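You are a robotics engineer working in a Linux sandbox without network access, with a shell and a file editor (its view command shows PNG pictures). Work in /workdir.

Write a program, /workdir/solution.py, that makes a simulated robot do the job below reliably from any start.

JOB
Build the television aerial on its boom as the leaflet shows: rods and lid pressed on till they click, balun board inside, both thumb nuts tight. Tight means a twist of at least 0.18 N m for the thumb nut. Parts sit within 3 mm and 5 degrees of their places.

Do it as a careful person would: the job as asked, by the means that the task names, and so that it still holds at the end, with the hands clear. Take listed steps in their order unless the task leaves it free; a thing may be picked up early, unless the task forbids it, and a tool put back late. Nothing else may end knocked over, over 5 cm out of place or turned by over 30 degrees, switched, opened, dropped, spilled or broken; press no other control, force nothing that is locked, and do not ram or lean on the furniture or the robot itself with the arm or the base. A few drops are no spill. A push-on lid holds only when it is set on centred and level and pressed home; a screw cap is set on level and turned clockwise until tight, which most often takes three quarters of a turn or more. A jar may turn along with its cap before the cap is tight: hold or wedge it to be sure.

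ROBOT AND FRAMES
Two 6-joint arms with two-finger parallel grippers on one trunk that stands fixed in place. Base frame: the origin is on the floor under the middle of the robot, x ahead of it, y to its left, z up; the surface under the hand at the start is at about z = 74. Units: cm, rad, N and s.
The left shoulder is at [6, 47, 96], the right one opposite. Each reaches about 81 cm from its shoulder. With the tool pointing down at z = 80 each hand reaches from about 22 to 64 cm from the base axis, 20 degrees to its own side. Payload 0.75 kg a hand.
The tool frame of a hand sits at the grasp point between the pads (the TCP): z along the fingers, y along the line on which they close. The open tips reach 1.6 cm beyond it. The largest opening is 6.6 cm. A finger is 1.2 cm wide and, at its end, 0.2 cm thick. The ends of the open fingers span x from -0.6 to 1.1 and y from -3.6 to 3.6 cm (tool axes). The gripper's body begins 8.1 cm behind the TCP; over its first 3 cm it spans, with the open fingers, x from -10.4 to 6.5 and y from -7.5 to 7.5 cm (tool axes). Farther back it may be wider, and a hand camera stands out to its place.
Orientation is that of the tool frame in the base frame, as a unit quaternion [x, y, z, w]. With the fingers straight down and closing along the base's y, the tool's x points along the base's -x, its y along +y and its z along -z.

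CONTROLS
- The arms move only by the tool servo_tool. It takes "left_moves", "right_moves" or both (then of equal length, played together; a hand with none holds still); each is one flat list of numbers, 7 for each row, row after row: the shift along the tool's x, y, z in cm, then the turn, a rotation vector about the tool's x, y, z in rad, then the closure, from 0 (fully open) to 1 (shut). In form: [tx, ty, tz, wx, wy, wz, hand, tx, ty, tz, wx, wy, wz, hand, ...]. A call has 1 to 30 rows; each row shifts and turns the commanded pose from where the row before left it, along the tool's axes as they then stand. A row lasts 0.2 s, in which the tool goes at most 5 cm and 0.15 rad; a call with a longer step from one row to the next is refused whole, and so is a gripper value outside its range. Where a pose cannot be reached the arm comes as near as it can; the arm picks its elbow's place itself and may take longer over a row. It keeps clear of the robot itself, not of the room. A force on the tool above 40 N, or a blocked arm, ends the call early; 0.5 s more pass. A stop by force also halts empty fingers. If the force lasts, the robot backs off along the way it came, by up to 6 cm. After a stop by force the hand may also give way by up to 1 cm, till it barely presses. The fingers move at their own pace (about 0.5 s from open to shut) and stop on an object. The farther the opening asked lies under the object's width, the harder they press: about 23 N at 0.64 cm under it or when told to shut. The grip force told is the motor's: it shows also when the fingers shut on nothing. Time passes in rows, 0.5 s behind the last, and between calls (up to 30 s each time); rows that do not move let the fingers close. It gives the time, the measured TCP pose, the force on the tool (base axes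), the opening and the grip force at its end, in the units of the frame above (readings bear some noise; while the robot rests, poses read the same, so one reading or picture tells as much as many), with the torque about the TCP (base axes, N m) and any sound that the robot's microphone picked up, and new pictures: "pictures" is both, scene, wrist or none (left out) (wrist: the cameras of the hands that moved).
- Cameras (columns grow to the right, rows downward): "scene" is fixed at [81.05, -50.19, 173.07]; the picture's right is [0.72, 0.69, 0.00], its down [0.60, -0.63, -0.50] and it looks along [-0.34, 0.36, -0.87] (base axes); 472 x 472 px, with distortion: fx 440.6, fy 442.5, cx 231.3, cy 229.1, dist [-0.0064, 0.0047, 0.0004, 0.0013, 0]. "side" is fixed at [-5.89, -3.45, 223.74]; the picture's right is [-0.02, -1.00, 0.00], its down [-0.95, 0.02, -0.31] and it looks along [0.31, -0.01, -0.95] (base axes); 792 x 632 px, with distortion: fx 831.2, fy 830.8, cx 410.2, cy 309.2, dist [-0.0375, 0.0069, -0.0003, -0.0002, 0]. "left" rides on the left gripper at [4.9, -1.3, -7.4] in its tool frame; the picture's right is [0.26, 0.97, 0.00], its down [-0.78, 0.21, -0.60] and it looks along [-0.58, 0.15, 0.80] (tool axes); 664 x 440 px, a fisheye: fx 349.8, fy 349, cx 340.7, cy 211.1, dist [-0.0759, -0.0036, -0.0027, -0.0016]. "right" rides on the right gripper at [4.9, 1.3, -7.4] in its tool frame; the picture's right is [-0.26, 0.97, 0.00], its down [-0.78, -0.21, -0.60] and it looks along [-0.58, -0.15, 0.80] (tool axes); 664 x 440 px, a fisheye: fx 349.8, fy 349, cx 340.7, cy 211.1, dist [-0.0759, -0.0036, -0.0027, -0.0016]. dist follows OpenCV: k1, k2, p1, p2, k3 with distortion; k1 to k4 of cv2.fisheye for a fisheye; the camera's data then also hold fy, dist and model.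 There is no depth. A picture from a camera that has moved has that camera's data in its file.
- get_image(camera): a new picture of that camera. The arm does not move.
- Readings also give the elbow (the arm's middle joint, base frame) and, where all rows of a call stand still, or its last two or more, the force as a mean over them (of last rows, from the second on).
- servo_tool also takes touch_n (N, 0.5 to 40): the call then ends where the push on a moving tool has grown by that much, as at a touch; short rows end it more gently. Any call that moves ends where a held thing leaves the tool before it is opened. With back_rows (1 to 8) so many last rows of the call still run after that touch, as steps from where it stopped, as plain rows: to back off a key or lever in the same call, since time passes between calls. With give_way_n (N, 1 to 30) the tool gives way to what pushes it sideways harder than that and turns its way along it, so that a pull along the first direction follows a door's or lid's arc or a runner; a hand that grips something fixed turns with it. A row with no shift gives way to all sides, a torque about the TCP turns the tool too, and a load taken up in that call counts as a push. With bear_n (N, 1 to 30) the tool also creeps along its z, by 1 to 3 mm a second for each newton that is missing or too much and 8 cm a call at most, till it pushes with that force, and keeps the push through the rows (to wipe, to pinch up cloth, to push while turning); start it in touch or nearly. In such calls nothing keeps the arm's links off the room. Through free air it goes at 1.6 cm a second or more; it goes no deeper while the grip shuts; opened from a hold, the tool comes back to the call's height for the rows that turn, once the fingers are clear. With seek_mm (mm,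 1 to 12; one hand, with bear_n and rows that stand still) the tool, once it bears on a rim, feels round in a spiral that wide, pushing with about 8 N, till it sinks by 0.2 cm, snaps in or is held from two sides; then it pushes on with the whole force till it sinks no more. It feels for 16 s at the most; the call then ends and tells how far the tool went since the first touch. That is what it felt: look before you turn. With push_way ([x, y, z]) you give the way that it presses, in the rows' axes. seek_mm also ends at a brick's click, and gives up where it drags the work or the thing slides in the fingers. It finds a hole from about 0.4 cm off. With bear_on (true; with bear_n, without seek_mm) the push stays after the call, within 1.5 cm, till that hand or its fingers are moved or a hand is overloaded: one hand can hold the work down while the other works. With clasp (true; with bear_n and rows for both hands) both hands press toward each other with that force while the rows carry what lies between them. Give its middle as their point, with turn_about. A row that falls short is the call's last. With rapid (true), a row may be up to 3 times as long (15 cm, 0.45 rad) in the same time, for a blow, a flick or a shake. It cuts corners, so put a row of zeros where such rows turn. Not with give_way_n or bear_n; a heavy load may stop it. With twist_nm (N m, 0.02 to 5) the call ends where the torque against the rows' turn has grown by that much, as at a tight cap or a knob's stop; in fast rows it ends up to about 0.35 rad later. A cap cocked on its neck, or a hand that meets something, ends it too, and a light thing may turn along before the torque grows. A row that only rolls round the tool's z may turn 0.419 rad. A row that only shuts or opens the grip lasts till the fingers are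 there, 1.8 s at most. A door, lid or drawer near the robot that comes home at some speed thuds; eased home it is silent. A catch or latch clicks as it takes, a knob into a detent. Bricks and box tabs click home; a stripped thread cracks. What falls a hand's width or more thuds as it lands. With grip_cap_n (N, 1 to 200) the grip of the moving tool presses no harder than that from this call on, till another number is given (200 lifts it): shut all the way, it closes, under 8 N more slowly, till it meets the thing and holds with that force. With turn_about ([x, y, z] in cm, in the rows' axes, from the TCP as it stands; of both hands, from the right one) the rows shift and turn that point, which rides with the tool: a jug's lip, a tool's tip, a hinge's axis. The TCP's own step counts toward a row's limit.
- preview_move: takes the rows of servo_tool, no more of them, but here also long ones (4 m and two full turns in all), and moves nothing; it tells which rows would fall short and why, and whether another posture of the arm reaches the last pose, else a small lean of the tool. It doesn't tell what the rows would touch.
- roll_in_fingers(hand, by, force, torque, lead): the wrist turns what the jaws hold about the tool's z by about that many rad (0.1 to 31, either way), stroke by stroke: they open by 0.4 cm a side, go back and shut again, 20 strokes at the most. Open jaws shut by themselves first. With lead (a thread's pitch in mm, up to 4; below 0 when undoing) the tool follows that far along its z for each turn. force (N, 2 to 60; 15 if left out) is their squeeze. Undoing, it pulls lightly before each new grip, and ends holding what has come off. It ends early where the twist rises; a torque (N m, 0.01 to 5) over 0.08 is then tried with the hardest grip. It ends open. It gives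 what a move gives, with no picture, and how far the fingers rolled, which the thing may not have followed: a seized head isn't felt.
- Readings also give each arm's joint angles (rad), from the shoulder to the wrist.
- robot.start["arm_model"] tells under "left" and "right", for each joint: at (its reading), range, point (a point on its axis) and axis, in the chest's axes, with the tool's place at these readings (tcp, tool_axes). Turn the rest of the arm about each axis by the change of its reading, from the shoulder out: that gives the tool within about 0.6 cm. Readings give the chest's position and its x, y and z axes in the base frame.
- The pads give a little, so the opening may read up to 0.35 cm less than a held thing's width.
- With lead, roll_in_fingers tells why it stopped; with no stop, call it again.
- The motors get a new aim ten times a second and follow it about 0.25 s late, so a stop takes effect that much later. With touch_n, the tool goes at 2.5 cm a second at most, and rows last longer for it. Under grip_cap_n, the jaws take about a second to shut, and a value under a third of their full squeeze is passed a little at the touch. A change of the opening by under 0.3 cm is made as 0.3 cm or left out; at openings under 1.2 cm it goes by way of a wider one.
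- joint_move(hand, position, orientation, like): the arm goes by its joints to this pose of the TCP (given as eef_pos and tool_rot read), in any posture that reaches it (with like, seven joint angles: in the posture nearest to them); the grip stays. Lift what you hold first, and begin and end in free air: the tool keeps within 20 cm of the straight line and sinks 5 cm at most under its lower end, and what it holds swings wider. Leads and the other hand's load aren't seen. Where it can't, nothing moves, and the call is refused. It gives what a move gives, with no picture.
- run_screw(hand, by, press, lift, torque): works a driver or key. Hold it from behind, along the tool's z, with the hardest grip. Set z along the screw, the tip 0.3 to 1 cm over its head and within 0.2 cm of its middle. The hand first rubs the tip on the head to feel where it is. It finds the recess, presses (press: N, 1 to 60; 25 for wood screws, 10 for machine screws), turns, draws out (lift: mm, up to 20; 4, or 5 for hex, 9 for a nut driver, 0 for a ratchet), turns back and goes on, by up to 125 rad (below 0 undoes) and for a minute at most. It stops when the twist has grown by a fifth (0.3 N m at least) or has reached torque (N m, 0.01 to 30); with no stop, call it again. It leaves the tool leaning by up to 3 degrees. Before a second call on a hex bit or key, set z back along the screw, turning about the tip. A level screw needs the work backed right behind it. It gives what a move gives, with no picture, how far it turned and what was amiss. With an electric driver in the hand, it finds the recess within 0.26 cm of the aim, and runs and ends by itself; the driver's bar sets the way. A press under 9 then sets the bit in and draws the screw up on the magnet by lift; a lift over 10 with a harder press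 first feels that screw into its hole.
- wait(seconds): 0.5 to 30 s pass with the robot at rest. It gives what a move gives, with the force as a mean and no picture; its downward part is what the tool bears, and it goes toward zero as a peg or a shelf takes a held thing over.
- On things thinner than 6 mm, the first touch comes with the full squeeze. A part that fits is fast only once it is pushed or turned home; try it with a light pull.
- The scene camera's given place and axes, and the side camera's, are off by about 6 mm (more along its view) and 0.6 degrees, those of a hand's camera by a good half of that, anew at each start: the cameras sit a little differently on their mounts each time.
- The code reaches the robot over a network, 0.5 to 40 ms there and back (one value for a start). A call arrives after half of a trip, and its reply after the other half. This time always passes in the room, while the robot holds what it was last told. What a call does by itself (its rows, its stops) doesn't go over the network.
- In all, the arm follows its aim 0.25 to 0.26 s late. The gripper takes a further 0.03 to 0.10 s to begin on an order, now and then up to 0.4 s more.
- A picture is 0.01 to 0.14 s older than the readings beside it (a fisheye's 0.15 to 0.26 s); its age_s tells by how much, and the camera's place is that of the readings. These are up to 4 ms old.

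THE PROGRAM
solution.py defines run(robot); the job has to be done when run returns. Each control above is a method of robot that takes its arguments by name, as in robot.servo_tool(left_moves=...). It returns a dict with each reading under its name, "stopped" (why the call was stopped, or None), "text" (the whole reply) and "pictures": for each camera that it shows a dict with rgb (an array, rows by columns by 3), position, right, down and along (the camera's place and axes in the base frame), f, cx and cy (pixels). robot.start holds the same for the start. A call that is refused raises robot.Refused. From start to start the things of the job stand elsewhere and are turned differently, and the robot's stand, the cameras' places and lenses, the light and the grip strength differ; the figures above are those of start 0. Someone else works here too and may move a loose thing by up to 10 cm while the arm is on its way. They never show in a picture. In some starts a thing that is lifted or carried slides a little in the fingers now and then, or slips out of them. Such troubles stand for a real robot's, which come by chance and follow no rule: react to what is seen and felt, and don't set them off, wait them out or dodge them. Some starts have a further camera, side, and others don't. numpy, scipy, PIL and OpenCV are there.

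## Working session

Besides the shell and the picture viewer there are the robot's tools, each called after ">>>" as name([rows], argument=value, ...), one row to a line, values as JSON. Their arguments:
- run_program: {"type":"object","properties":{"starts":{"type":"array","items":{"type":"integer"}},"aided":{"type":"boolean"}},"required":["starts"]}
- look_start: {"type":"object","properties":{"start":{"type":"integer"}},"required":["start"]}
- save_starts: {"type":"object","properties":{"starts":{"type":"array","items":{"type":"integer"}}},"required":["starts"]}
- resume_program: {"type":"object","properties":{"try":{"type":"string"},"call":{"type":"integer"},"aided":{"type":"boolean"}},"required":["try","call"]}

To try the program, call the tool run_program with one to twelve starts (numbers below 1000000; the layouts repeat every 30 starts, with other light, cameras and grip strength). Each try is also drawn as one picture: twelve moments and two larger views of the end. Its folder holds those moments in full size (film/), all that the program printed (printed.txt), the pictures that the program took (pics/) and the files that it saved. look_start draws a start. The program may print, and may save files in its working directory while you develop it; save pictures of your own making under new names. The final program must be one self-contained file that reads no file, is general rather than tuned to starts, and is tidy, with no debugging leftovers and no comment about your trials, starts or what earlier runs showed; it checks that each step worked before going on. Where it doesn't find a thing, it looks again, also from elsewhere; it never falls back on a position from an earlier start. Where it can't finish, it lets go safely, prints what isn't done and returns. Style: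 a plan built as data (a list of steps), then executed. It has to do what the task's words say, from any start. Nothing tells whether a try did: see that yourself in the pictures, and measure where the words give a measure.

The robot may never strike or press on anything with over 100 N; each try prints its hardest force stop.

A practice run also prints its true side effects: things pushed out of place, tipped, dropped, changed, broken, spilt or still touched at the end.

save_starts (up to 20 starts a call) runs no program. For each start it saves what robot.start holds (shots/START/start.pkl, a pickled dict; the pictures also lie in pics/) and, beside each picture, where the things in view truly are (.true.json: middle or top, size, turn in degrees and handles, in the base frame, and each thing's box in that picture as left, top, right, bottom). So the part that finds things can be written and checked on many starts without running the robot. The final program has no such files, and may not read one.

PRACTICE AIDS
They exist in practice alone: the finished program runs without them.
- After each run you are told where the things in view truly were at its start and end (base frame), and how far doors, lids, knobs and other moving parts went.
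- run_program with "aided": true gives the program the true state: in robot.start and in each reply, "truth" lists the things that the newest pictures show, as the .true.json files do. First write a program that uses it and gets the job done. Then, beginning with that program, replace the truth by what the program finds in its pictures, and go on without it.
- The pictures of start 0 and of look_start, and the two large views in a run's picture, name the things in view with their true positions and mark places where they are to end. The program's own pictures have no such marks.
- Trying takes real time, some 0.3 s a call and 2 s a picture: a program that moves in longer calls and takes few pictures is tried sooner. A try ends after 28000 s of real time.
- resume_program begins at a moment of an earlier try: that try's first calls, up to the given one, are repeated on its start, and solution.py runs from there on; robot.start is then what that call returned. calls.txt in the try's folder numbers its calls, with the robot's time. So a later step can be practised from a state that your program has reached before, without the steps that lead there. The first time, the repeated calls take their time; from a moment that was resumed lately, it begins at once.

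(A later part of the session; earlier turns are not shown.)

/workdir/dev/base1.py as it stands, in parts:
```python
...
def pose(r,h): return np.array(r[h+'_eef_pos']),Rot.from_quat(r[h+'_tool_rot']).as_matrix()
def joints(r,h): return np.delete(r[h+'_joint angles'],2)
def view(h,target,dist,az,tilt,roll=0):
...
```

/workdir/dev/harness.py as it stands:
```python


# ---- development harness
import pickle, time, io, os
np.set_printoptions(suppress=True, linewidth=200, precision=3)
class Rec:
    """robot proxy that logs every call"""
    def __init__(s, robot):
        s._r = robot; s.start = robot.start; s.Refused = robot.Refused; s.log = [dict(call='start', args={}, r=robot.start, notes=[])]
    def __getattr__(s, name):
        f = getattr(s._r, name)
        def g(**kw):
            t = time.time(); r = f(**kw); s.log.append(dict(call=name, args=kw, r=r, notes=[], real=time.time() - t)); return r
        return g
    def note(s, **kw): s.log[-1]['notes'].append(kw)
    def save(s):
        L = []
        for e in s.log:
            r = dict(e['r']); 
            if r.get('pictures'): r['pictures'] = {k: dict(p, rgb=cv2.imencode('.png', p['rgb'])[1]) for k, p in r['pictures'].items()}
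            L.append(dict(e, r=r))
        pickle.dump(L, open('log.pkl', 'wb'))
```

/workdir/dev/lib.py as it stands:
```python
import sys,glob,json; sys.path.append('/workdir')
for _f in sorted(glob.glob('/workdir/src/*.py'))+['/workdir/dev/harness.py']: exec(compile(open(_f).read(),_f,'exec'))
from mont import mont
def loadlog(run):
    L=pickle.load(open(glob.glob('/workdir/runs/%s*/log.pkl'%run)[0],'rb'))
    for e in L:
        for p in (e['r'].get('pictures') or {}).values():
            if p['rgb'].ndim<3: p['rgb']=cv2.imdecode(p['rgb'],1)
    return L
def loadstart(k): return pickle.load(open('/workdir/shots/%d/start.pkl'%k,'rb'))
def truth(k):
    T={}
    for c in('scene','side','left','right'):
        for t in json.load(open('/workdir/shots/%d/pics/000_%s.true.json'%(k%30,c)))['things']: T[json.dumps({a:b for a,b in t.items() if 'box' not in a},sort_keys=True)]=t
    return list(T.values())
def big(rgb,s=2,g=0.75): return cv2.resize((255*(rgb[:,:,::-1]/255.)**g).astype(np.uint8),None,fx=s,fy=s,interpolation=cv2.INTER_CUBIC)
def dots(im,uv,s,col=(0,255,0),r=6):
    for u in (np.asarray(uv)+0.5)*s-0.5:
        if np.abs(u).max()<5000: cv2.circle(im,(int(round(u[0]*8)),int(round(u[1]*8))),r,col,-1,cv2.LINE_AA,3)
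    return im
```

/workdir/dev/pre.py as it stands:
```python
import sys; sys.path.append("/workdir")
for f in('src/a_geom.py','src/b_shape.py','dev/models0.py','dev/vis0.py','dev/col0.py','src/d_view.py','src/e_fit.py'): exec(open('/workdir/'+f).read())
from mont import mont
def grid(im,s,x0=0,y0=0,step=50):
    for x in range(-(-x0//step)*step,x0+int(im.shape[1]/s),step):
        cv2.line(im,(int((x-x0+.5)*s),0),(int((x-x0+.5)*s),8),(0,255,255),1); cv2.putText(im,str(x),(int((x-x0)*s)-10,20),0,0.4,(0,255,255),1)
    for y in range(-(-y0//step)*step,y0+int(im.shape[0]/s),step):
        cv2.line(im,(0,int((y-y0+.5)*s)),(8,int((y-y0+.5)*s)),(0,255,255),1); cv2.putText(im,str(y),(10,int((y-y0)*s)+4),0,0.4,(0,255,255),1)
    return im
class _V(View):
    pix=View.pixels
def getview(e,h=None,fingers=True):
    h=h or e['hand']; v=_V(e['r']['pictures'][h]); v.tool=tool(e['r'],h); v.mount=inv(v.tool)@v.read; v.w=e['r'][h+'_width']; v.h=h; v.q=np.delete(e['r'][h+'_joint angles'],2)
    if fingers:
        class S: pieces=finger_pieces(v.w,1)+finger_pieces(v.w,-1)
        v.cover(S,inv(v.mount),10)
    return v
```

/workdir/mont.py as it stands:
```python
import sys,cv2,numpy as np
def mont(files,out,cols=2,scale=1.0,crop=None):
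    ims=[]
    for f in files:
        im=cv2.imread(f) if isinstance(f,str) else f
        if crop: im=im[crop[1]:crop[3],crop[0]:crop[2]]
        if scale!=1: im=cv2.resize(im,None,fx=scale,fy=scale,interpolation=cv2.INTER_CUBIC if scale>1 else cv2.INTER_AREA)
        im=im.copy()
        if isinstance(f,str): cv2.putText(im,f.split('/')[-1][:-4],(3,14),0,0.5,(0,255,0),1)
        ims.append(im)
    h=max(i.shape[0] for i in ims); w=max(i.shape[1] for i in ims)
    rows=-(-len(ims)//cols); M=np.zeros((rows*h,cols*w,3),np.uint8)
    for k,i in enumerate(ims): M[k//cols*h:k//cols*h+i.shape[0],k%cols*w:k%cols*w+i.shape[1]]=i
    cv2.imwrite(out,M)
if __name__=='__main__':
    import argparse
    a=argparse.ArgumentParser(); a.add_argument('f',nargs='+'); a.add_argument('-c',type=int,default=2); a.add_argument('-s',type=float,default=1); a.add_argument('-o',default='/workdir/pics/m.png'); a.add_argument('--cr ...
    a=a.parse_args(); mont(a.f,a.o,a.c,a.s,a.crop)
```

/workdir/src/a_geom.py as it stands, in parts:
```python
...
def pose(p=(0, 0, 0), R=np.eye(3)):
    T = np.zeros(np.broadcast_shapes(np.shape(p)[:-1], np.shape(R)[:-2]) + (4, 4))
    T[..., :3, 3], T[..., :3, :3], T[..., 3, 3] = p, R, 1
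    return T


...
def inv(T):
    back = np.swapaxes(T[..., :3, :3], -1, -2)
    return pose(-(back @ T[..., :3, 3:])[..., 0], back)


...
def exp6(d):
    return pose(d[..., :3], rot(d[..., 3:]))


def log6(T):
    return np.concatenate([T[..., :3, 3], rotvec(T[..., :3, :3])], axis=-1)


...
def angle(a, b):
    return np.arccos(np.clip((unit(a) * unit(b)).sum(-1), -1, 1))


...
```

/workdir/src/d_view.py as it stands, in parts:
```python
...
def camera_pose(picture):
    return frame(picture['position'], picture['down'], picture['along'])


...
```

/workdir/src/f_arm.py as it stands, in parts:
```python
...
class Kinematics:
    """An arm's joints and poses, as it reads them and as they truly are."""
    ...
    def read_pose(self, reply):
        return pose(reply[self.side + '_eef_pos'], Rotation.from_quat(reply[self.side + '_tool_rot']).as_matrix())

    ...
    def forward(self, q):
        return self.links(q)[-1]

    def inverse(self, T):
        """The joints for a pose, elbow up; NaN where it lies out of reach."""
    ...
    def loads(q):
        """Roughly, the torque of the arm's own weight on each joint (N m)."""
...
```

>>> run_program(starts=[0,3,6,7], aided=true)

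```text
start 0: the program ran to its end; ended at 227 s after 121 calls; force stops 0; side effects: none; picture: runs/008_start0/film.png
truly, at the start (base frame, cm): dipole middle [55.0, 36.2, 76.2], turned 119.0 degrees; balun board middle [37.0, 32.7, 75.9], turned 122.0 degrees; reflector grid middle [49.0, -37.3, 80.2], turned -90.0 degrees; short director rod middle [34.0, 10.0, 75.7], turned 65.0 degrees; short director rod middle [31.9, -9.2, 75.7], turned -96.0 degrees; short director rod middle [33.6, -24.9, 75.7], turned 88.0 degrees; short director rod middle [33.7, -45.4, 75.7], turned -176.0 degrees; long director rod middle [60.9, 16.0, 75.7], turned -5.0 degrees; long director rod middle [57.7, -2.8, 75.7], turned 143.0 degrees; long director rod middle [59.7, -18.5, 76.3], turned 0.0 degrees; long director rod middle [56.7, -47.1, 75.7], turned 77.0 degrees; dipole lid middle [34.2, 23.5, 76.1], turned 21.0 degrees; thumb nut middle [32.1, -5.1, 76.1], turned -141.0 degrees; thumb nut middle [33.8, -13.5, 76.1], turned 64.0 degrees; aerial boom middle [46.0, -2.5, 80.0], turned -90.0 degrees; blue job board middle [46.0, -2.5, 74.4], turned -90.0 degrees
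truly, at the end (base frame, cm): dipole middle [55.0, 36.2, 76.2], turned 119.0 degrees; balun board middle [37.0, 32.7, 75.9], turned 122.0 degrees; reflector grid middle [49.0, -37.3, 80.2], turned -90.0 degrees; short director rod middle [34.0, 10.0, 75.7], turned 65.0 degrees; short director rod middle [31.9, -9.2, 75.7], turned -96.0 degrees; short director rod middle [33.6, -24.9, 75.7], turned 88.0 degrees; short director rod middle [33.7, -45.4, 75.7], turned -176.0 degrees; long director rod middle [60.9, 16.0, 75.7], turned -5.0 degrees; long director rod middle [57.7, -2.8, 75.7], turned 143.0 degrees; long director rod middle [59.7, -18.5, 76.3], turned 0.0 degrees; long director rod middle [56.7, -47.1, 75.7], turned 77.0 degrees; dipole lid middle [34.2, 23.5, 76.1], turned 21.0 degrees; thumb nut middle [32.1, -5.1, 76.1], turned -141.0 degrees; thumb nut middle [33.8, -13.5, 76.1], turned 64.0 degrees; aerial boom middle [46.0, -2.5, 80.0], turned -90.0 degrees; blue job board middle [46.0, -2.5, 74.4], turned -90.0 degrees
left after joint_move [ 7.338 16.774 -2.48  -0.194  5.805  7.346] 2.1
right after joint_move [ 7.926 15.208  0.112 -0.367  2.786  5.941] 3.7
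left [[  0.592  20.071  17.427   6.787   4.058  -4.634]
 [ -6.6     5.915   1.714   3.994  -4.994 -16.633]]
right [[  1.476  19.407  13.944  -0.707   8.274   0.861]
 [ -7.524   5.705  -2.225 -11.226  -0.433  -4.658]]

start 3: the program ran to its end; ended at 207 s after 108 calls; force stops 0; side effects: none; picture: runs/008_start3/film.png
truly, at the start (base frame, cm): dipole middle [50.2, 26.4, 76.2], turned 76.0 degrees; balun board middle [29.3, 31.9, 75.9], turned -140.0 degrees; reflector grid middle [49.0, -47.3, 80.2], turned -90.0 degrees; short director rod middle [33.4, 4.8, 75.7], turned 22.0 degrees; short director rod middle [31.3, -26.5, 75.7], turned -141.0 degrees; short director rod middle [38.1, -9.0, 75.7], turned -174.0 degrees; short director rod middle [32.7, -58.8, 75.4], turned -90.0 degrees; long director rod middle [54.8, -3.7, 75.7], turned 1.0 degrees; long director rod middle [59.7, -10.5, 76.3], turned 0.0 degrees; long director rod middle [55.9, -32.1, 75.7], turned -16.0 degrees; long director rod middle [54.0, -53.0, 76.3], turned 90.0 degrees; dipole lid middle [29.9, 21.3, 76.1], turned -65.0 degrees; thumb nut middle [29.6, -43.5, 76.1], turned 39.0 degrees; thumb nut middle [39.3, -26.6, 76.1], turned 174.0 degrees; aerial boom middle [46.0, -12.5, 80.0], turned -90.0 degrees; blue job board middle [46.0, -12.5, 74.4], turned -90.0 degrees
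truly, at the end (base frame, cm): dipole middle [50.2, 26.4, 76.2], turned 76.0 degrees; balun board middle [29.3, 31.9, 75.9], turned -140.0 degrees; reflector grid middle [49.0, -47.3, 80.2], turned -90.0 degrees; short director rod middle [33.4, 4.8, 75.7], turned 22.0 degrees; short director rod middle [31.3, -26.5, 75.7], turned -141.0 degrees; short director rod middle [38.1, -9.0, 75.7], turned -174.0 degrees; short director rod middle [32.7, -58.8, 75.4], turned -90.0 degrees; long director rod middle [54.8, -3.7, 75.7], turned 1.0 degrees; long director rod middle [59.7, -10.5, 76.3], turned 0.0 degrees; long director rod middle [55.9, -32.1, 75.7], turned -16.0 degrees; long director rod middle [54.0, -53.0, 76.3], turned 90.0 degrees; dipole lid middle [29.9, 21.3, 76.1], turned -65.0 degrees; thumb nut middle [29.6, -43.5, 76.1], turned 39.0 degrees; thumb nut middle [39.3, -26.6, 76.1], turned 174.0 degrees
left after joint_move [ 6.592 12.746  1.759 -2.78  -0.212  0.711] 2.6
right after joint_move [ 6.608 15.789 -0.692 -0.354  3.01   8.623] 3.8
left [[ 2.104 21.923  7.316  0.812  6.601  2.248]
 [-5.449  7.996 -0.343 -1.     7.654 -6.056]]
right [[ 0.702 14.699 19.022  5.343 -2.625  2.132]
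 [-3.06   2.003  4.573 -6.139 -2.433 -4.246]]

start 6: the program ran to its end; ended at 202 s after 108 calls; force stops 0; side effects: none; picture: runs/008_start6/film.png
truly, at the start (base frame, cm): dipole middle [55.5, 31.9, 76.2], turned -90.0 degrees; balun board middle [42.8, 10.1, 75.9], turned 158.0 degrees; reflector grid middle [54.0, -37.3, 80.2], turned -90.0 degrees; short director rod middle [36.9, 9.1, 75.7], turned 159.0 degrees; short director rod middle [42.3, -10.5, 75.7], turned -9.0 degrees; short director rod middle [37.7, -28.4, 75.7], turned 124.0 degrees; short director rod middle [42.5, -43.0, 76.3], turned 90.0 degrees; long director rod middle [64.7, 17.5, 76.3], turned 0.0 degrees; long director rod middle [60.4, 11.6, 75.7], turned -170.0 degrees; long director rod middle [63.3, -19.8, 75.7], turned -149.0 degrees; long director rod middle [65.2, -48.8, 75.4], turned -90.0 degrees; dipole lid middle [36.2, 39.7, 76.1], turned -85.0 degrees; thumb nut middle [40.9, -48.5, 75.5], turned -14.0 degrees; thumb nut middle [37.5, -35.5, 76.5], turned 90.0 degrees; aerial boom middle [51.0, -2.5, 80.0], turned -90.0 degrees; blue job board middle [51.0, -2.5, 74.4], turned -90.0 degrees
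truly, at the end (base frame, cm): dipole middle [55.5, 31.9, 76.2], turned -90.0 degrees; balun board middle [42.8, 10.1, 75.9], turned 158.0 degrees; reflector grid middle [54.0, -37.3, 80.2], turned -90.0 degrees; short director rod middle [36.9, 9.1, 75.7], turned 159.0 degrees; short director rod middle [42.3, -10.5, 75.7], turned -9.0 degrees; short director rod middle [37.7, -28.4, 75.7], turned 124.0 degrees; short director rod middle [42.5, -43.0, 76.3], turned 90.0 degrees; long director rod middle [64.7, 17.5, 76.3], turned 0.0 degrees; long director rod middle [60.4, 11.6, 75.7], turned -170.0 degrees; long director rod middle [63.3, -19.8, 75.7], turned -149.0 degrees; long director rod middle [65.2, -48.8, 75.4], turned -90.0 degrees; dipole lid middle [36.2, 39.7, 76.1], turned -85.0 degrees; thumb nut middle [40.9, -48.5, 75.5], turned -14.0 degrees; thumb nut middle [37.5, -35.5, 76.5], turned 90.0 degrees
left after joint_move [ 4.717 14.516 -2.034  1.222  1.464  4.667] 2.2
right after joint_move [ 5.809 15.742 -0.368 -0.744 -1.252  5.842] 3.5
left [[ 4.044 22.625 28.913  8.937 -0.416  6.166]
 [-5.649  7.038  2.029 -0.593 -6.78  -9.538]]
right [[  0.337  20.405  17.205   5.293   3.201  -5.924]
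 [-12.308   2.667  -0.119  -4.751   3.451 -13.425]]

start 7: the program ran to its end; ended at 194 s after 107 calls; force stops 0; side effects: none; picture: runs/008_start7/film.png
truly, at the start (base frame, cm): dipole middle [57.5, 30.3, 76.2], turned 101.0 degrees; balun board middle [37.7, 36.5, 75.9], turned 74.0 degrees; reflector grid middle [54.0, -42.3, 80.2], turned -90.0 degrees; short director rod middle [37.4, 14.2, 75.7], turned -94.0 degrees; short director rod middle [43.4, 1.8, 75.7], turned 157.0 degrees; short director rod middle [42.1, -22.2, 75.7], turned -165.0 degrees; short director rod middle [39.0, -34.3, 75.7], turned -84.0 degrees; long director rod middle [64.7, 12.5, 76.3], turned 0.0 degrees; long director rod middle [64.7, -5.5, 76.3], turned 0.0 degrees; long director rod middle [58.6, -26.5, 75.7], turned -178.0 degrees; long director rod middle [64.7, -54.0, 75.3], turned -90.0 degrees; dipole lid middle [36.0, 26.0, 76.1], turned 89.0 degrees; thumb nut middle [35.3, -39.8, 76.1], turned 37.0 degrees; thumb nut middle [45.4, -56.1, 75.3], turned -61.0 degrees; aerial boom middle [51.0, -7.5, 80.0], turned -90.0 degrees; blue job board middle [51.0, -7.5, 74.4], turned -90.0 degrees
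truly, at the end (base frame, cm): dipole middle [57.5, 30.3, 76.2], turned 101.0 degrees; balun board middle [37.7, 36.5, 75.9], turned 74.0 degrees; reflector grid middle [54.0, -42.3, 80.2], turned -90.0 degrees; short director rod middle [37.4, 14.2, 75.7], turned -94.0 degrees; short director rod middle [43.4, 1.8, 75.7], turned 157.0 degrees; short director rod middle [42.1, -22.2, 75.7], turned -165.0 degrees; short director rod middle [39.0, -34.3, 75.7], turned -84.0 degrees; long director rod middle [64.7, 12.5, 76.3], turned 0.0 degrees; long director rod middle [64.7, -5.5, 76.3], turned 0.0 degrees; long director rod middle [58.6, -26.5, 75.7], turned -178.0 degrees; long director rod middle [64.7, -54.0, 75.3], turned -90.0 degrees; dipole lid middle [36.0, 26.0, 76.1], turned 89.0 degrees; thumb nut middle [35.3, -39.8, 76.1], turned 37.0 degrees; thumb nut middle [45.4, -56.1, 75.3], turned -61.0 degrees
left after joint_move [ 8.4   14.584  0.624 -2.514  1.092  8.506] 2.0
right after joint_move [ 6.6   15.677 -2.587 -0.331  5.016 12.613] 3.3
left [[ 5.373 20.17  20.894  0.716 -1.365  7.271]
 [-1.152  5.821  0.288 -0.302 -1.039 -2.308]]
right [[ 3.426 15.988 19.78   5.121  4.484  4.835]
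 [-3.405  7.358  3.42  -8.006 -2.627 -8.968]]
```

```bash
ls -la --time-style=full-iso /workdir/runs/008*/log.pkl /workdir/runs/008*/film.png
```

```text
-rw-r--r-- 1 agent agent  1223593 1970-01-01 00:00:00.000000000 +0000 /workdir/runs/008_start0/film.png
-rw-r--r-- 1 agent agent 14555227 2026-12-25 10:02:13.227648131 +0000 /workdir/runs/008_start0/log.pkl
-rw-r--r-- 1 agent agent  1161308 1970-01-01 00:00:00.000000000 +0000 /workdir/runs/008_start3/film.png
-rw-r--r-- 1 agent agent 13295366 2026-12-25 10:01:38.199649705 +0000 /workdir/runs/008_start3/log.pkl
-rw-r--r-- 1 agent agent  1157926 1970-01-01 00:00:00.000000000 +0000 /workdir/runs/008_start6/film.png
-rw-r--r-- 1 agent agent 14732943 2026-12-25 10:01:24.651650313 +0000 /workdir/runs/008_start6/log.pkl
-rw-r--r-- 1 agent agent  1146771 1970-01-01 00:00:00.000000000 +0000 /workdir/runs/008_start7/film.png
-rw-r--r-- 1 agent agent 13811431 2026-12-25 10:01:05.327651181 +0000 /workdir/runs/008_start7/log.pkl
```

```bash
cd /workdir && export OMP_NUM_THREADS=1 && cat > /tmp/a.py <<'E'
exec(open('/workdir/dev/lib.py').read())
for k in (0,3):
    L=loadlog('008_start%d'%k); A=[];b=[];t0=0
    for e in L[1:]:
        t=e['r'].get('t',t0); A.append([e['call']!='get_image',e['call']=='get_image',t-t0]); b.append(e['real']); t0=t
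    print(np.linalg.lstsq(np.array(A,float),np.array(b),rcond=None)[0],sum(b))
    for e in L:
        for n in e['notes']:
            if 'errs' in n and len(n['errs'])>1: print([(round(float(a),2),round(float(np.degrees(b)),1)) for a,b in n['errs']])
L=loadlog('008_start0'); print([e['r'].keys() for e in L if e['call']=='get_image'][0])
K=Kinematics(L[0]['r'],'left')
for p,e in zip(L,L[1:]):
    if e['call']=='get_image' and 'left' in e['r']['pictures']: print(log6(inv(K.read_pose(p['r'])@K.mount)@camera_pose(e['r']['pictures']['left']))*[1,1,1,57,57,57])
ims=[big(e['r']['pictures']['right']['rgb'],1,0.6) for e in L if any('gripper' in n for n in e['notes'])]
mont(ims,'/workdir/pics/m.png',2)
E
python3 /tmp/a.py
```

```text
[0.504 3.084 1.186] 414.92049980163574
[(0.67, 1.0), (0.65, 1.2), (0.18, 0.3), (0.2, 0.4)]
[(0.71, 0.5), (0.67, 0.6), (0.06, 0.2), (0.11, 0.2)]
[(0.35, 0.4), (0.21, 0.2), (0.29, 0.4), (0.12, 0.1)]
[(0.19, 0.2), (0.11, 0.5), (0.28, 0.5), (0.19, 0.5)]
[(0.09, 0.1), (0.12, 0.4), (0.06, 0.2), (0.18, 0.4)]
[(0.15, 0.3), (0.16, 0.3), (0.27, 0.4), (0.11, 0.4)]
[(0.55, 1.0), (0.53, 0.6), (0.28, 0.6), (0.14, 0.4)]
[(0.23, 0.4), (0.5, 0.8), (0.19, 0.3), (0.13, 0.2)]
[(0.28, 0.4), (0.22, 0.1), (0.23, 0.7), (0.23, 0.5)]
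[(0.24, 0.6), (0.61, 0.8), (0.12, 0.4), (0.13, 0.5)]
[(0.3, 0.8), (0.15, 0.3), (0.34, 0.9), (0.16, 0.4)]
[(0.57, 0.3), (0.26, 0.8), (0.28, 0.6), (0.15, 0.4)]
[0.501 2.814 1.259] 377.65298867225647
[(0.78, 1.0), (0.49, 0.8), (0.06, 0.2), (0.16, 0.2)]
[(0.29, 0.6), (0.11, 0.3), (0.19, 0.4), (0.38, 0.6)]
[(0.22, 0.5), (0.09, 0.3), (0.19, 0.3), (0.18, 0.6)]
[(0.13, 0.6), (0.17, 0.4), (0.23, 0.3), (0.29, 0.7)]
[(0.18, 0.3), (0.47, 0.7), (0.22, 0.5), (0.1, 0.5)]
[(0.31, 0.6), (0.2, 0.2), (0.11, 0.2), (0.09, 0.5)]
[(0.7, 0.7), (0.51, 0.8), (0.28, 0.6), (0.12, 0.3)]
[(1.09, 0.8), (0.53, 0.5), (0.39, 0.9), (0.25, 0.3)]
[(0.41, 0.4), (0.31, 0.3), (0.09, 0.2), (0.13, 0.2)]
[(0.21, 0.5), (0.11, 0.4), (0.15, 0.4), (0.07, 0.2)]
[(0.17, 0.5), (0.1, 0.3), (0.1, 0.4), (0.13, 0.4)]
[(0.29, 0.3), (0.1, 0.4), (0.08, 0.5), (0.15, 0.6)]
dict_keys(['stopped', 'text', 'taken', 'truth', 'pictures'])
[ 0.085 -0.034 -0.035 -0.043 -0.167  0.019]
[-0.031 -0.028 -0.032 -0.055 -0.022 -0.021]
[ 0.037 -0.115 -0.089 -0.063 -0.067 -0.008]
[ 0.123 -0.004 -0.011 -0.022 -0.204 -0.054]
[ 0.114 -0.087 -0.095 -0.004 -0.192  0.025]
[-0.014 -0.056 -0.072 -0.111 -0.127  0.035]
[ 0.101 -0.157 -0.011 -0.089 -0.207 -0.022]
[ 0.067 -0.148 -0.046 -0.035 -0.094 -0.004]
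[ 0.017 -0.138 -0.048 -0.008 -0.098 -0.072]
[ 0.1   -0.114 -0.054 -0.066 -0.182 -0.041]
[ 0.113 -0.112 -0.033 -0.118 -0.185  0.003]
[ 0.06  -0.173 -0.061 -0.196 -0.151 -0.037]
[ 0.005 -0.125 -0.062 -0.063 -0.142  0.013]
```

View /workdir/pics/m.png

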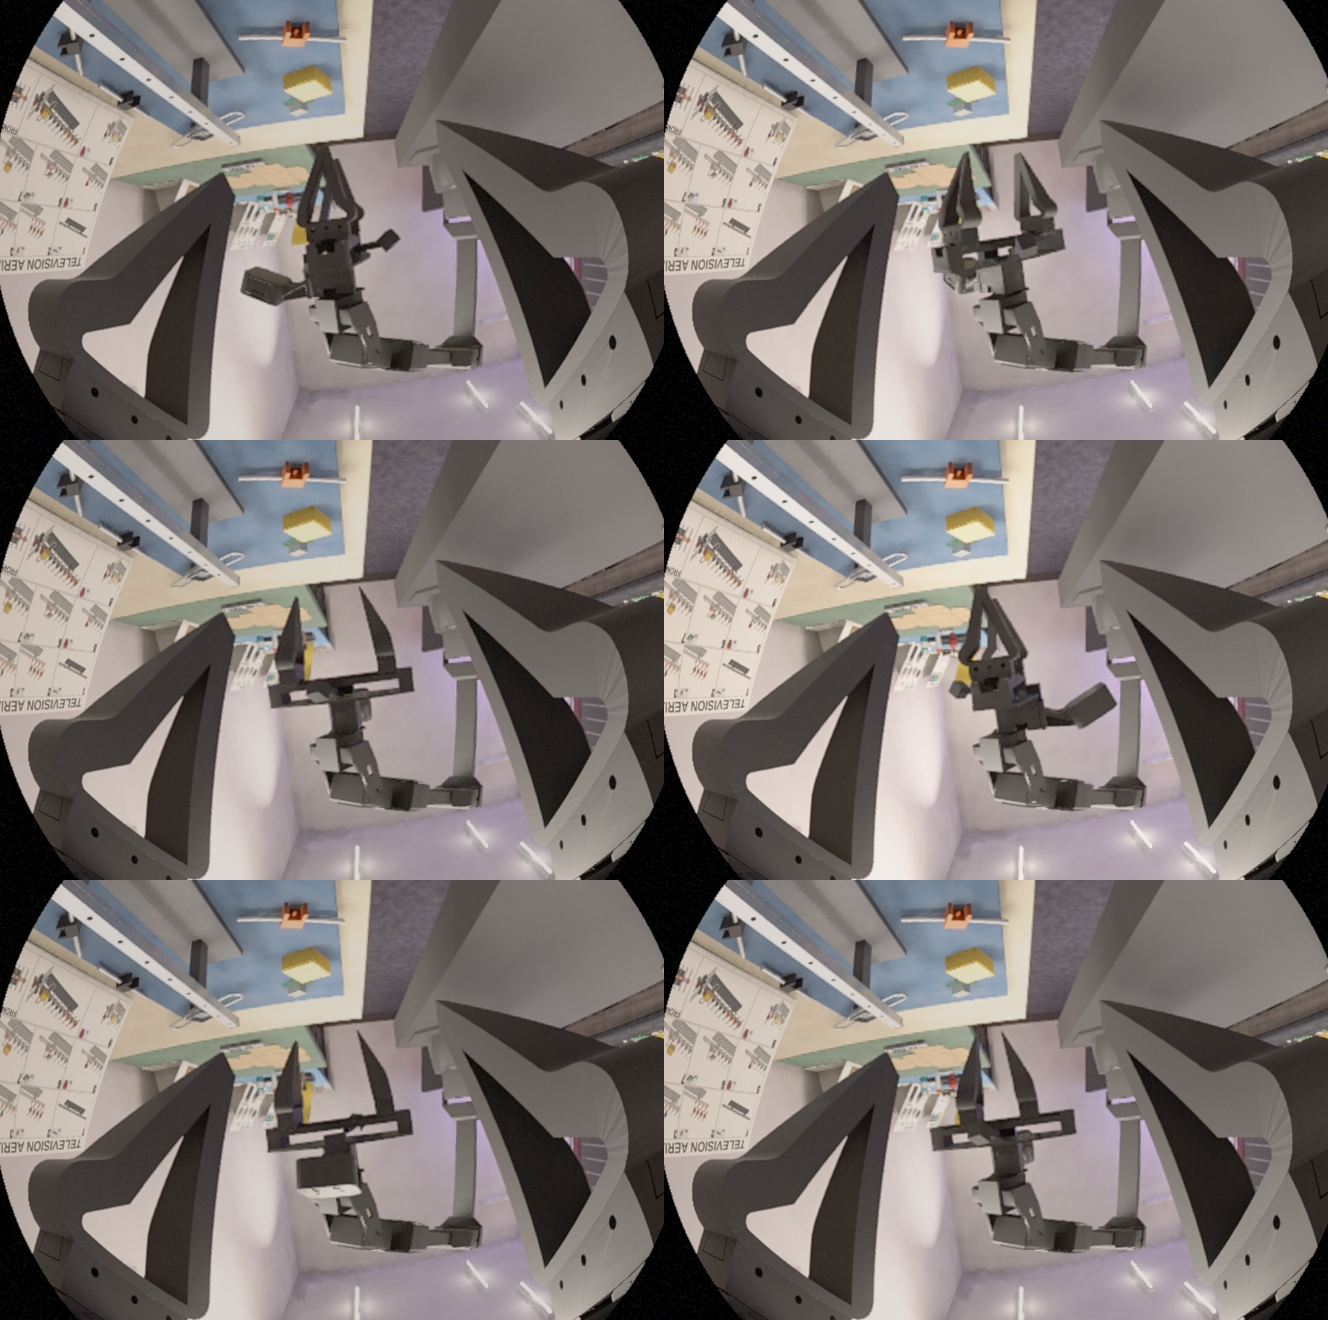

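```bash
cd /workdir && export OMP_NUM_THREADS=1 && cat >> dev/lib.py <<'E'
def commands(L):
    """per entry: side, q before, q after, command before, command after, rows"""
    K={s:Kinematics(L[0]['r'],s) for s in('left','right')}; C={s:K[s].read_pose(L[0]['r']) for s in K}; Q={s:K[s].inverse(C[s]) for s in K}; out=[]
    for i,e in enumerate(L):
        for s in K:
            c0=K[s].inverse(C[s]); n=0
            if e['call']=='joint_move' and e['args']['hand']==s: C[s]=pose(e['args']['position'],Rotation.from_quat(e['args']['orientation']).as_matrix()); n=-1
            elif s+'_moves' in e['args']:
                for r in np.reshape(e['args'][s+'_moves'],(-1,7)): C[s]=C[s]@exp6(r[:6]); n+=1
            if n:
                q=K[s].inverse(K[s].read_pose(e['r'])); out.append(dict(i=i,side=s,q0=Q[s],q=q,c0=c0,c=K[s].inverse(C[s]),n=n,F=e['r'][s+'_ft_force'],M=e['r'][s+'_wrist_torque'],K=K[s])); Q[s]=q
    return out
E
cat > /tmp/a.py <<'E'
exec(open('/workdir/dev/lib.py').read())
L=loadlog('008_start0'); R=lambda x:' '.join('%5d'%v for v in np.round(x*1000))
for c in commands(L)[:48]:
    print(c['i'],c['side'][0],'%2d'%c['n'],'dq',R(c['q']-c['q0']),'| q-c',R(c['q']-c['c']),'| load',Kinematics.loads(c['q'])[1:5].round(1))
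E
python3 /tmp/a.py
```

```text
1 l -1 dq  -971  -710   866     0  -156  -967 | q-c     7    17    -2     0     6     7 | load [ 2.3  3.4  0.  -0. ]
2 r -1 dq  -771  -399   617     0  -218  -769 | q-c     8    15     0     0     3     6 | load [ 2.3  3.4  0.  -0. ]
4 l 11 dq   795  1038 -1237   -58   463  -269 | q-c    -1    12     8    -1     4     8 | load [ 7.9  3.2  0.  -0.2]
6 l 15 dq  -608  -518   874   253  -438   957 | q-c     6    17     3    -3     2     1 | load [ 5.3  3.2 -0.1 -0.1]
7 l  1 dq    -2     1    -2    -6     5     8 | q-c    -5    26    17     3     2    -4 | load [ 5.3  3.2 -0.1 -0.1]
8 l  1 dq     0    -8    -7    -1    -3     1 | q-c    -6    25    17     3    -1    -3 | load [ 5.3  3.2 -0.1 -0.1]
9 l  1 dq     0    -1    -4    -5     1    -2 | q-c    -7    26    16    -2     0     4 | load [ 5.3  3.2 -0.1 -0.1]
11 l 19 dq    22   185  -274  -263  -349  2151 | q-c    -6     2     8     2     0    -3 | load [6.6 3.6 0.1 0.2]
13 l 30 dq   228   398  -705    77   538 -3527 | q-c    -6     9    20    -1    -4     6 | load [8.3 3.3 0.  0. ]
14 l  5 dq    29    14    57     7   -38  -428 | q-c    -5    27    26    -3   -12     2 | load [ 8.4  3.4 -0.  -0. ]
15 l  1 dq     0     2    -4    -4     1    -3 | q-c     7    30    32     0   -12    -1 | load [ 8.4  3.4  0.  -0. ]
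16 l  1 dq    -3     3   -28     3    20     0 | q-c     5    35    16    -2     0    -8 | load [ 8.4  3.4 -0.  -0. ]
17 l  1 dq     0    -4     8    -3    -8     3 | q-c    -6    36    16    -1    -9    -8 | load [8.3 3.4 0.  0. ]
19 l 12 dq   119  -231   514  -256  -240  -898 | q-c    -3    10    -1     2     5    -3 | load [ 7.4  3.4  0.2 -0. ]
21 l 30 dq   108   268  -624   424   136  3655 | q-c    -5    12    13    -7     5    -9 | load [ 8.5  3.4 -0.1  0.1]
22 l  3 dq     5   -42   253    18  -213    86 | q-c    -4    35    14    -4    -6     6 | load [ 8.5  3.5 -0.1  0.1]
23 l  1 dq     1     0   -18    -1    14    -4 | q-c    -4    35    11    -6     4     5 | load [ 8.5  3.5 -0.1  0.1]
24 l  1 dq     0     0    -1     7    -4    -1 | q-c    -4    36     2     0    -1     4 | load [ 8.5  3.5 -0.1  0.1]
25 l  1 dq     0    -2     6    -5     0     0 | q-c    -4    35     2     1     2     4 | load [ 8.5  3.5 -0.1  0.1]
27 l 30 dq   248  -378   601  -826  -295 -2965 | q-c   -10    31     2    12    -2    -3 | load [6.8 3.5 0.4 0.1]
28 l 10 dq    54    29   313  -312  -258  -328 | q-c    -5     4     9    -1    -5     3 | load [ 6.6  3.2  0.4 -0. ]
30 l  8 dq    67   206  -346    88   137  -102 | q-c    -6    10     4     3    -5    -4 | load [7.7 3.3 0.4 0. ]
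31 l  1 dq     0    -8    13    -7   -10     4 | q-c    -7    32    14    -1   -10    -3 | load [7.7 3.3 0.4 0. ]
32 l  1 dq     1    -1     1     9     5     2 | q-c    -8     4    24     4   -13    -1 | load [7.7 3.3 0.4 0. ]
33 l  1 dq     0     7   -13     1    11    -3 | q-c    -8     8    19     6    -7    -4 | load [ 7.7  3.3  0.4 -0. ]
35 l 30 dq  -505  -439   338  1101  -163  2284 | q-c     4    30     1     0     1   -13 | load [ 5.6  3.5 -0.1  0.3]
36 l 19 dq  -259   -32   403   874  -345   858 | q-c     4     7    -2    -8     5     2 | load [ 5.   3.1 -0.2  0. ]
38 l 30 dq   447    62  -414 -1342   413 -1954 | q-c    -8     5    18    10     1    -3 | load [5.7 3.5 0.1 0.2]
39 l 18 dq   256   226   -16  -715   -32 -1106 | q-c    -8     8    -1     5     3    -6 | load [ 6.7  3.2  0.4 -0. ]
40 l  1 dq     1    -2     7    -4    -7     4 | q-c     6    32     4     1    -4    -5 | load [ 6.7  3.2  0.4 -0. ]
41 l  1 dq    -3     0    -2     4     4     1 | q-c     4     6    21    -4   -11    -4 | load [ 6.7  3.2  0.4 -0. ]
42 l  1 dq     0     0    -4    -2     5     2 | q-c   -10     6    19     4    -7    -2 | load [ 6.7  3.2  0.4 -0. ]
44 l 10 dq    76   459  -816   172   651   102 | q-c    -4     7     5     2    -4    -4 | load [ 8.7  3.3  0.5 -0.1]
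46 l 15 dq  -160  -479   849   -68 -1079  -624 | q-c     5     3     7    -1     0    -3 | load [6.7 3.4 0.2 0.2]
47 l  1 dq     0     4     1    -4    -1     9 | q-c     4     5    22    -9     1     6 | load [6.8 3.3 0.2 0.2]
48 l  1 dq    -1    -3    -8    24    -1   -20 | q-c     4    29    17     9     2    -7 | load [6.8 3.4 0.2 0.2]
49 l  1 dq    -1     1     5   -14    -5    14 | q-c    -7     3     6     1    -3     0 | load [6.8 3.4 0.2 0.2]
51 l 30 dq  -304  -266    64  1013   179  2314 | q-c     2    23     6     3     3   -14 | load [ 5.5  3.6 -0.1  0.4]
52 l 23 dq  -208    47   278   900  -191  1375 | q-c     1     7     1     4     6   -12 | load [ 5.3  3.1 -0.2  0.1]
54 l  4 dq     1  -141  -144  -364   192   412 | q-c     1    29    17    15     1   -23 | load [ 4.9  3.6 -0.2  0.2]
55 l 20 dq  -496  -429    84  -721   899 -2093 | q-c     0    16     1     5    -6    -3 | load [2.1 3.4 0.  0. ]
56 r 11 dq   785   985 -1139   -59   416  -280 | q-c     2     8    19     1    -5     8 | load [ 7.7  3.2  0.  -0.2]
58 r 15 dq  -622  -468   778   251  -387   947 | q-c     4    19    -7    -1     6     2 | load [ 5.3  3.2 -0.1 -0.1]
59 r  1 dq     0    -1    -3   -10    -3     7 | q-c    -2    30    14     2     3    -4 | load [ 5.3  3.2 -0.1 -0.1]
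60 r  1 dq     0   -16    10     1     3     3 | q-c    -4    24     1    -4    -5    -1 | load [ 5.2  3.2 -0.1 -0.1]
61 r  1 dq     1    -1    -4     2     1    -2 | q-c    -5    11    19    -2    -4     7 | load [ 5.2  3.2 -0.1 -0.1]
63 r 19 dq    20   193  -278  -257  -366  2143 | q-c    -7     1    13     7    -6    -9 | load [6.6 3.5 0.  0.2]
65 r 30 dq   420   420  -695  -169   553 -3326 | q-c    -3     7    18     6    -2     7 | load [ 8.3  3.3  0.2 -0. ]
```

```bash
cd /workdir && export OMP_NUM_THREADS=1 && cat > /tmp/a.py <<'E'
exec(open('/workdir/dev/lib.py').read())
D=[]
for k in (0,3,6,7):
    L=loadlog('008_start%d'%k)
    for c in commands(L):
        c['k']=k; c['qj']=np.delete(L[c['i']]['r'][c['side']+'_joint angles'],2); D.append(c)
pickle.dump([{a:b for a,b in c.items() if a!='K'} for c in D],open('/tmp/D.pkl','wb'))
im=np.full((900,1500,3),255,np.uint8)
for j in range(6):
    x0,y0=(j%3)*500,(j//3)*450
    cv2.rectangle(im,(x0,y0),(x0+499,y0+449),(0,0,0),1); cv2.putText(im,'j%d'%j,(x0+5,y0+20),0,0.6,(0,0,0),1)
    for v in range(-20,41,10): cv2.line(im,(x0,int(y0+300-v*7)),(x0+499,int(y0+300-v*7)),(220,220,220) if v else (120,120,120),1)
    for c in D:
        if c['n']!=1: continue
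        dq=(c['qj']-0*c['q'])[j]; dq=(c['q']-c['q0'])[j]; lag=(c['qj']-c['c'])[j]*1000; ld=Kinematics.loads(c['q'])
        x={0:(ld[1]-4)/5,1:(ld[1]-4)/5,2:(c['q'][2]-0.4)/1.6,3:ld[3]+.5,4:ld[4]+.5,5:angle(c['K'].forward(c['q'])[:3,2],-Z)}[j]
        col=(0,0,255) if dq>0.0035 else (255,0,0) if dq<-0.0035 else (170,170,170)
        cv2.circle(im,(int(x0+20+460*x),int(y0+300-lag*7)),4 if c['k']<5 else 2,col,-1 if c['side']=='left' else 1)
cv2.imwrite('/workdir/pics/m.png',im)
d=np.array([c['q']-c['qj'] for c in D])*1000; print(d.mean(0),d.std(0))
d=np.array([log6(inv(c['K'].forward(c['qj']))@c['K'].forward(c['q'])) for c in D]); print(d.mean(0),d.std(0))
for k in(0,3):
  d=np.array([c['K'].forward(c['q'])[:3,3]-c['K'].forward(c['qj'])[:3,3] for c in D if c['k']==k and c['side']=='left']); print(d.mean(0),d.std(0),np.diff(d,axis=0).std(0))
E
python3 /tmp/a.py
```

```text
[-0.089 -1.456  1.852 -0.099 -0.668  0.949] [0.773 1.24  2.134 1.74  1.694 1.777]
[ 0.004 -0.003 -0.014 -0.    -0.001 -0.   ] [0.039 0.039 0.037 0.001 0.001 0.001]
[-0.004  0.041  0.029] [0.027 0.028 0.036] [0.033 0.035 0.048]
[-0.015  0.03  -0.019] [0.027 0.03  0.036] [0.037 0.04  0.049]
```

View /workdir/pics/m.png

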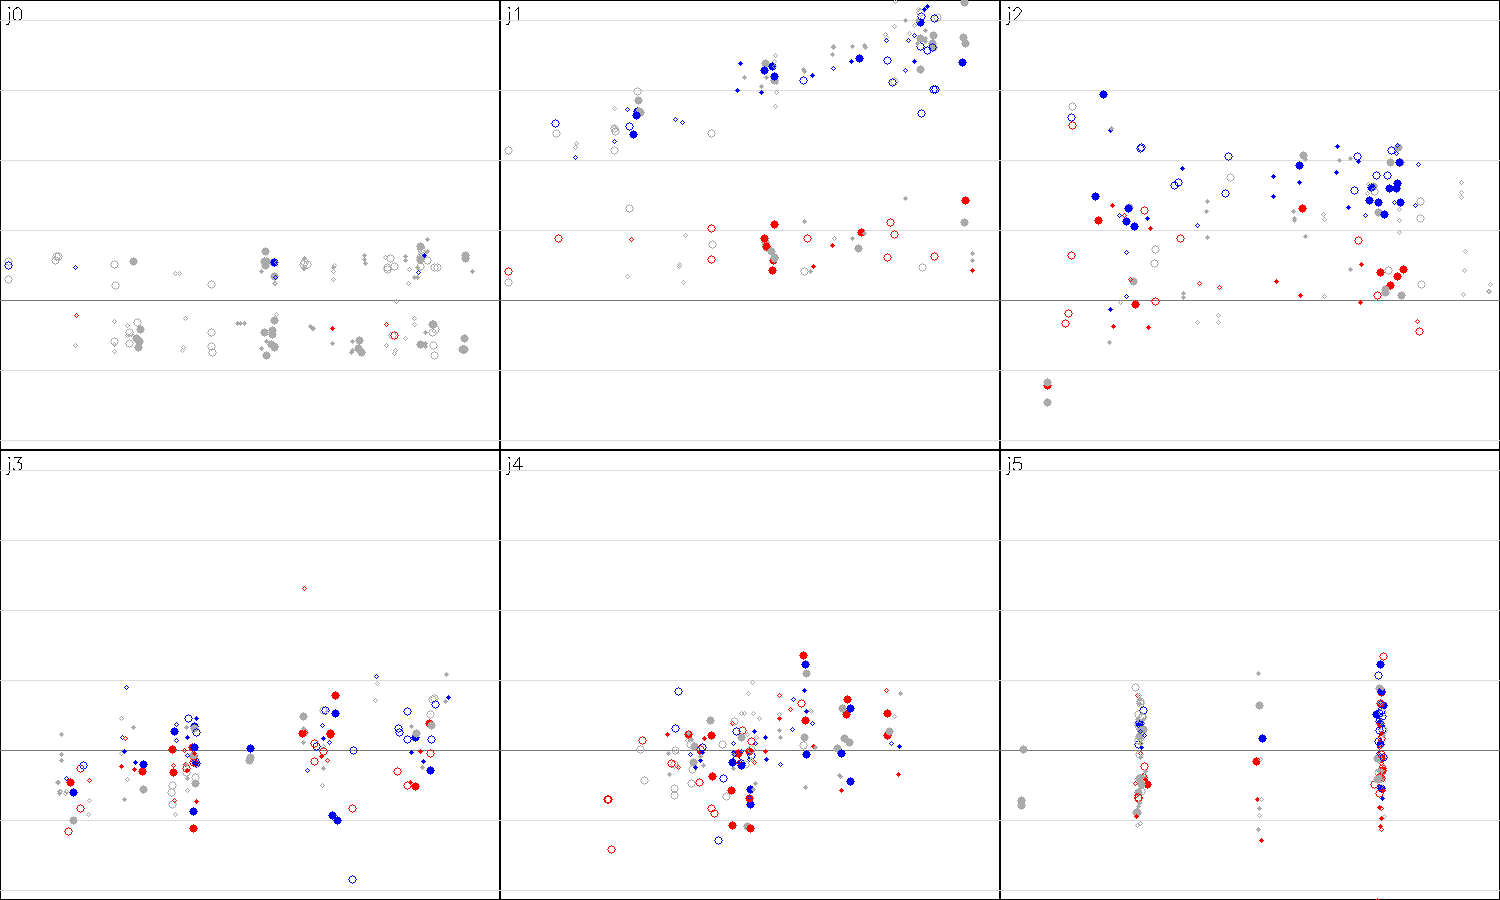

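```bash
cd /workdir && export OMP_NUM_THREADS=1 && cat dev/dims.py && python3 -c "
import pickle; d=pickle.load(open('dev/dim.pkl','rb')); print({k:round(float(v),2) for k,v in d.items()})" && cat > /tmp/a.py <<'E'
exec(open('/workdir/dev/lib.py').read())
L=loadlog('008_start7'); ims=[big(e['r']['pictures'][n['view']]['rgb'],1,0.8) for e in L for n in e['notes'] if 'view' in n]
mont([ims[i] for i in (0,1,2,3,4,5,6,7,13,14,15,16,17,18,19,20)],'/workdir/pics/m.png',4,0.6)
E
python3 /tmp/a.py
```

```text
exec(open('/workdir/dev/pre.py').read()); exec(open('/workdir/dev/world0.py').read())
import os
L=pickle.load(open('/workdir/runs/005_start0/log.pkl','rb')); C=pickle.load(open('/workdir/dev/cams0.pkl','rb'))
DIM.update(h0=-25.6,pitch=4.6,s1=16.9,s2=25.6,p_x0=-20,p_x1=17,postx=-2,post=12,top=8.7,dh=4.5)
if os.path.exists('/workdir/dev/dim.pkl'): DIM.update(pickle.load(open('/workdir/dev/dim.pkl','rb')))
V={i:getview(L[i]) for i in range(1,56) if i not in(3,22,31,53)}
G=dict(boom=('bw top tubeh p_x0 p_x1 p_t post postx post_w post_l h0 pitch hr s1 s2 sr cap',[24,25,26,27,28,29,30,40,41,42,43,44,45,54,55,32,48]),
 short=('cw ch leg rz rr legx',[1,2,4,5,37,38,39,32,33,34]),nut=('hd hh nc',[32,33,34,35,36]),balun=('kx ky pt',[9,10,11,12,13,14]),
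 dipole=('dx dy dz0 dz1 rx ry ix iy fz tw tz dh lr ls lz rail',[15,16,17,18,19,20,21]),reflector=('qx qy qz qt qh qc qcw q1 q2 q3 q4 qr qty qc0',[46,47,48,49,50,51,54]))
M=build(DIM); W=world0(M); bodies=[Belief(P,None if k in('boom','board') else [0.04,0.04,0.04,0.003,0.003,0.004]) for k,P in W]
for it in range(int(sys.argv[1])):
    W=world0(M)
    for b,(k,P) in zip(bodies,W): b.prior=P; b.T=P
    cams={i:Belief(C[i],spread(1,3)) for i in V}
    fit([Sight(V[i],cams[i],M[k],b) for i in V for (k,_),b in zip(W,bodies) if np.linalg.norm(b.T[:3,3]-C[i][:3,3])<45],(5,3))
    for i in V: C[i]=cams[i].T
    for k,(names,idx) in G.items():
        def cost(dim,sig):
            try: sh=build(dim,[k])[k]
            except Exception: return -1e9
            t=0
            for i in idx:
                for (kk,_),b in zip(W,bodies):
                    if kk!=k or np.linalg.norm(b.T[:3,3]-C[i][:3,3])>(60 if k=='boom' else 30): continue
                    s=Sight(V[i],cams[i],sh,b); index,rim,p,uv,n,_,w=edge_points(s,[])
                    if len(p)==0: continue
                    o,st=V[i].edges_across(uv,n,4,sh.edge_colour[index],rim); t+=(w*((st**0.5*np.exp(-0.5*(o/sig)**2)).max(1)-0.25)).sum()
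            return t
        for nm in names.split():
            sc=(0.1 if it==0 else 0.03)*(0.15 if nm=='pitch' else 1); ds=np.arange(-3,4)*sc
            c=[cost({**DIM,nm:DIM[nm]+x},1.2) for x in ds]; DIM[nm]=round(DIM[nm]+ds[np.argmax(c)],3)
        print(it,k,{n:float(DIM[n]) for n in names.split()},flush=True)
    M=build(DIM)
pickle.dump(DIM,open('/workdir/dev/dim.pkl','wb')); pickle.dump(C,open('/workdir/dev/cams0.pkl','wb'))
{'bw': 1.56, 'top': 8.73, 'stud': 1.9, 'tubeh': 1.47, 'p_x0': -19.94, 'p_x1': 16.97, 'p_t': 0.93, 'post': 11.87, 'postx': -2.0, 'post_w': 1.43, 'post_l': 2.03, 'h0': -25.54, 'pitch': 4.61, 'hr': 0.26, 's1': 17.0, 's2': 25.7, 'sr': 0.25, 'cap': 0.33, 'cw': 2.57, 'ch': 1.7, 'leg': 0.51, 'rz': 2.27, 'rr': 0.2, 'legx': 1.76, 'hd': 1.28, 'hh': 1.8, 'nc': 0.9, 'kx': 1.97, 'ky': 2.57, 'pt': 0.19, 'dx': 5.0, 'dy': 5.87, 'dz0': 1.24, 'dz1': 2.07, 'rx': 4.33, 'ry': 5.13, 'ix': 3.74, 'iy': 4.57, 'fz': 1.2, 'tw': 2.63, 'tz': 1.76, 'dh': 4.57, 'lr': 0.27, 'ls': 1.43, 'lz': 1.67, 'rail': 0.5, 'qx': 1.7, 'qy': 2.5, 'qz': 5.34, 'qt': 0.59, 'qh': 4.25, 'qtx': 5.2, 'qc': 1.24, 'qcw': 0.4, 'q1': 0.88, 'q2': 2.98, 'q3': 7.01, 'q4': 9.71, 'qr': 0.3, 'qty': 2.52, 'qc0': 1.8}
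```

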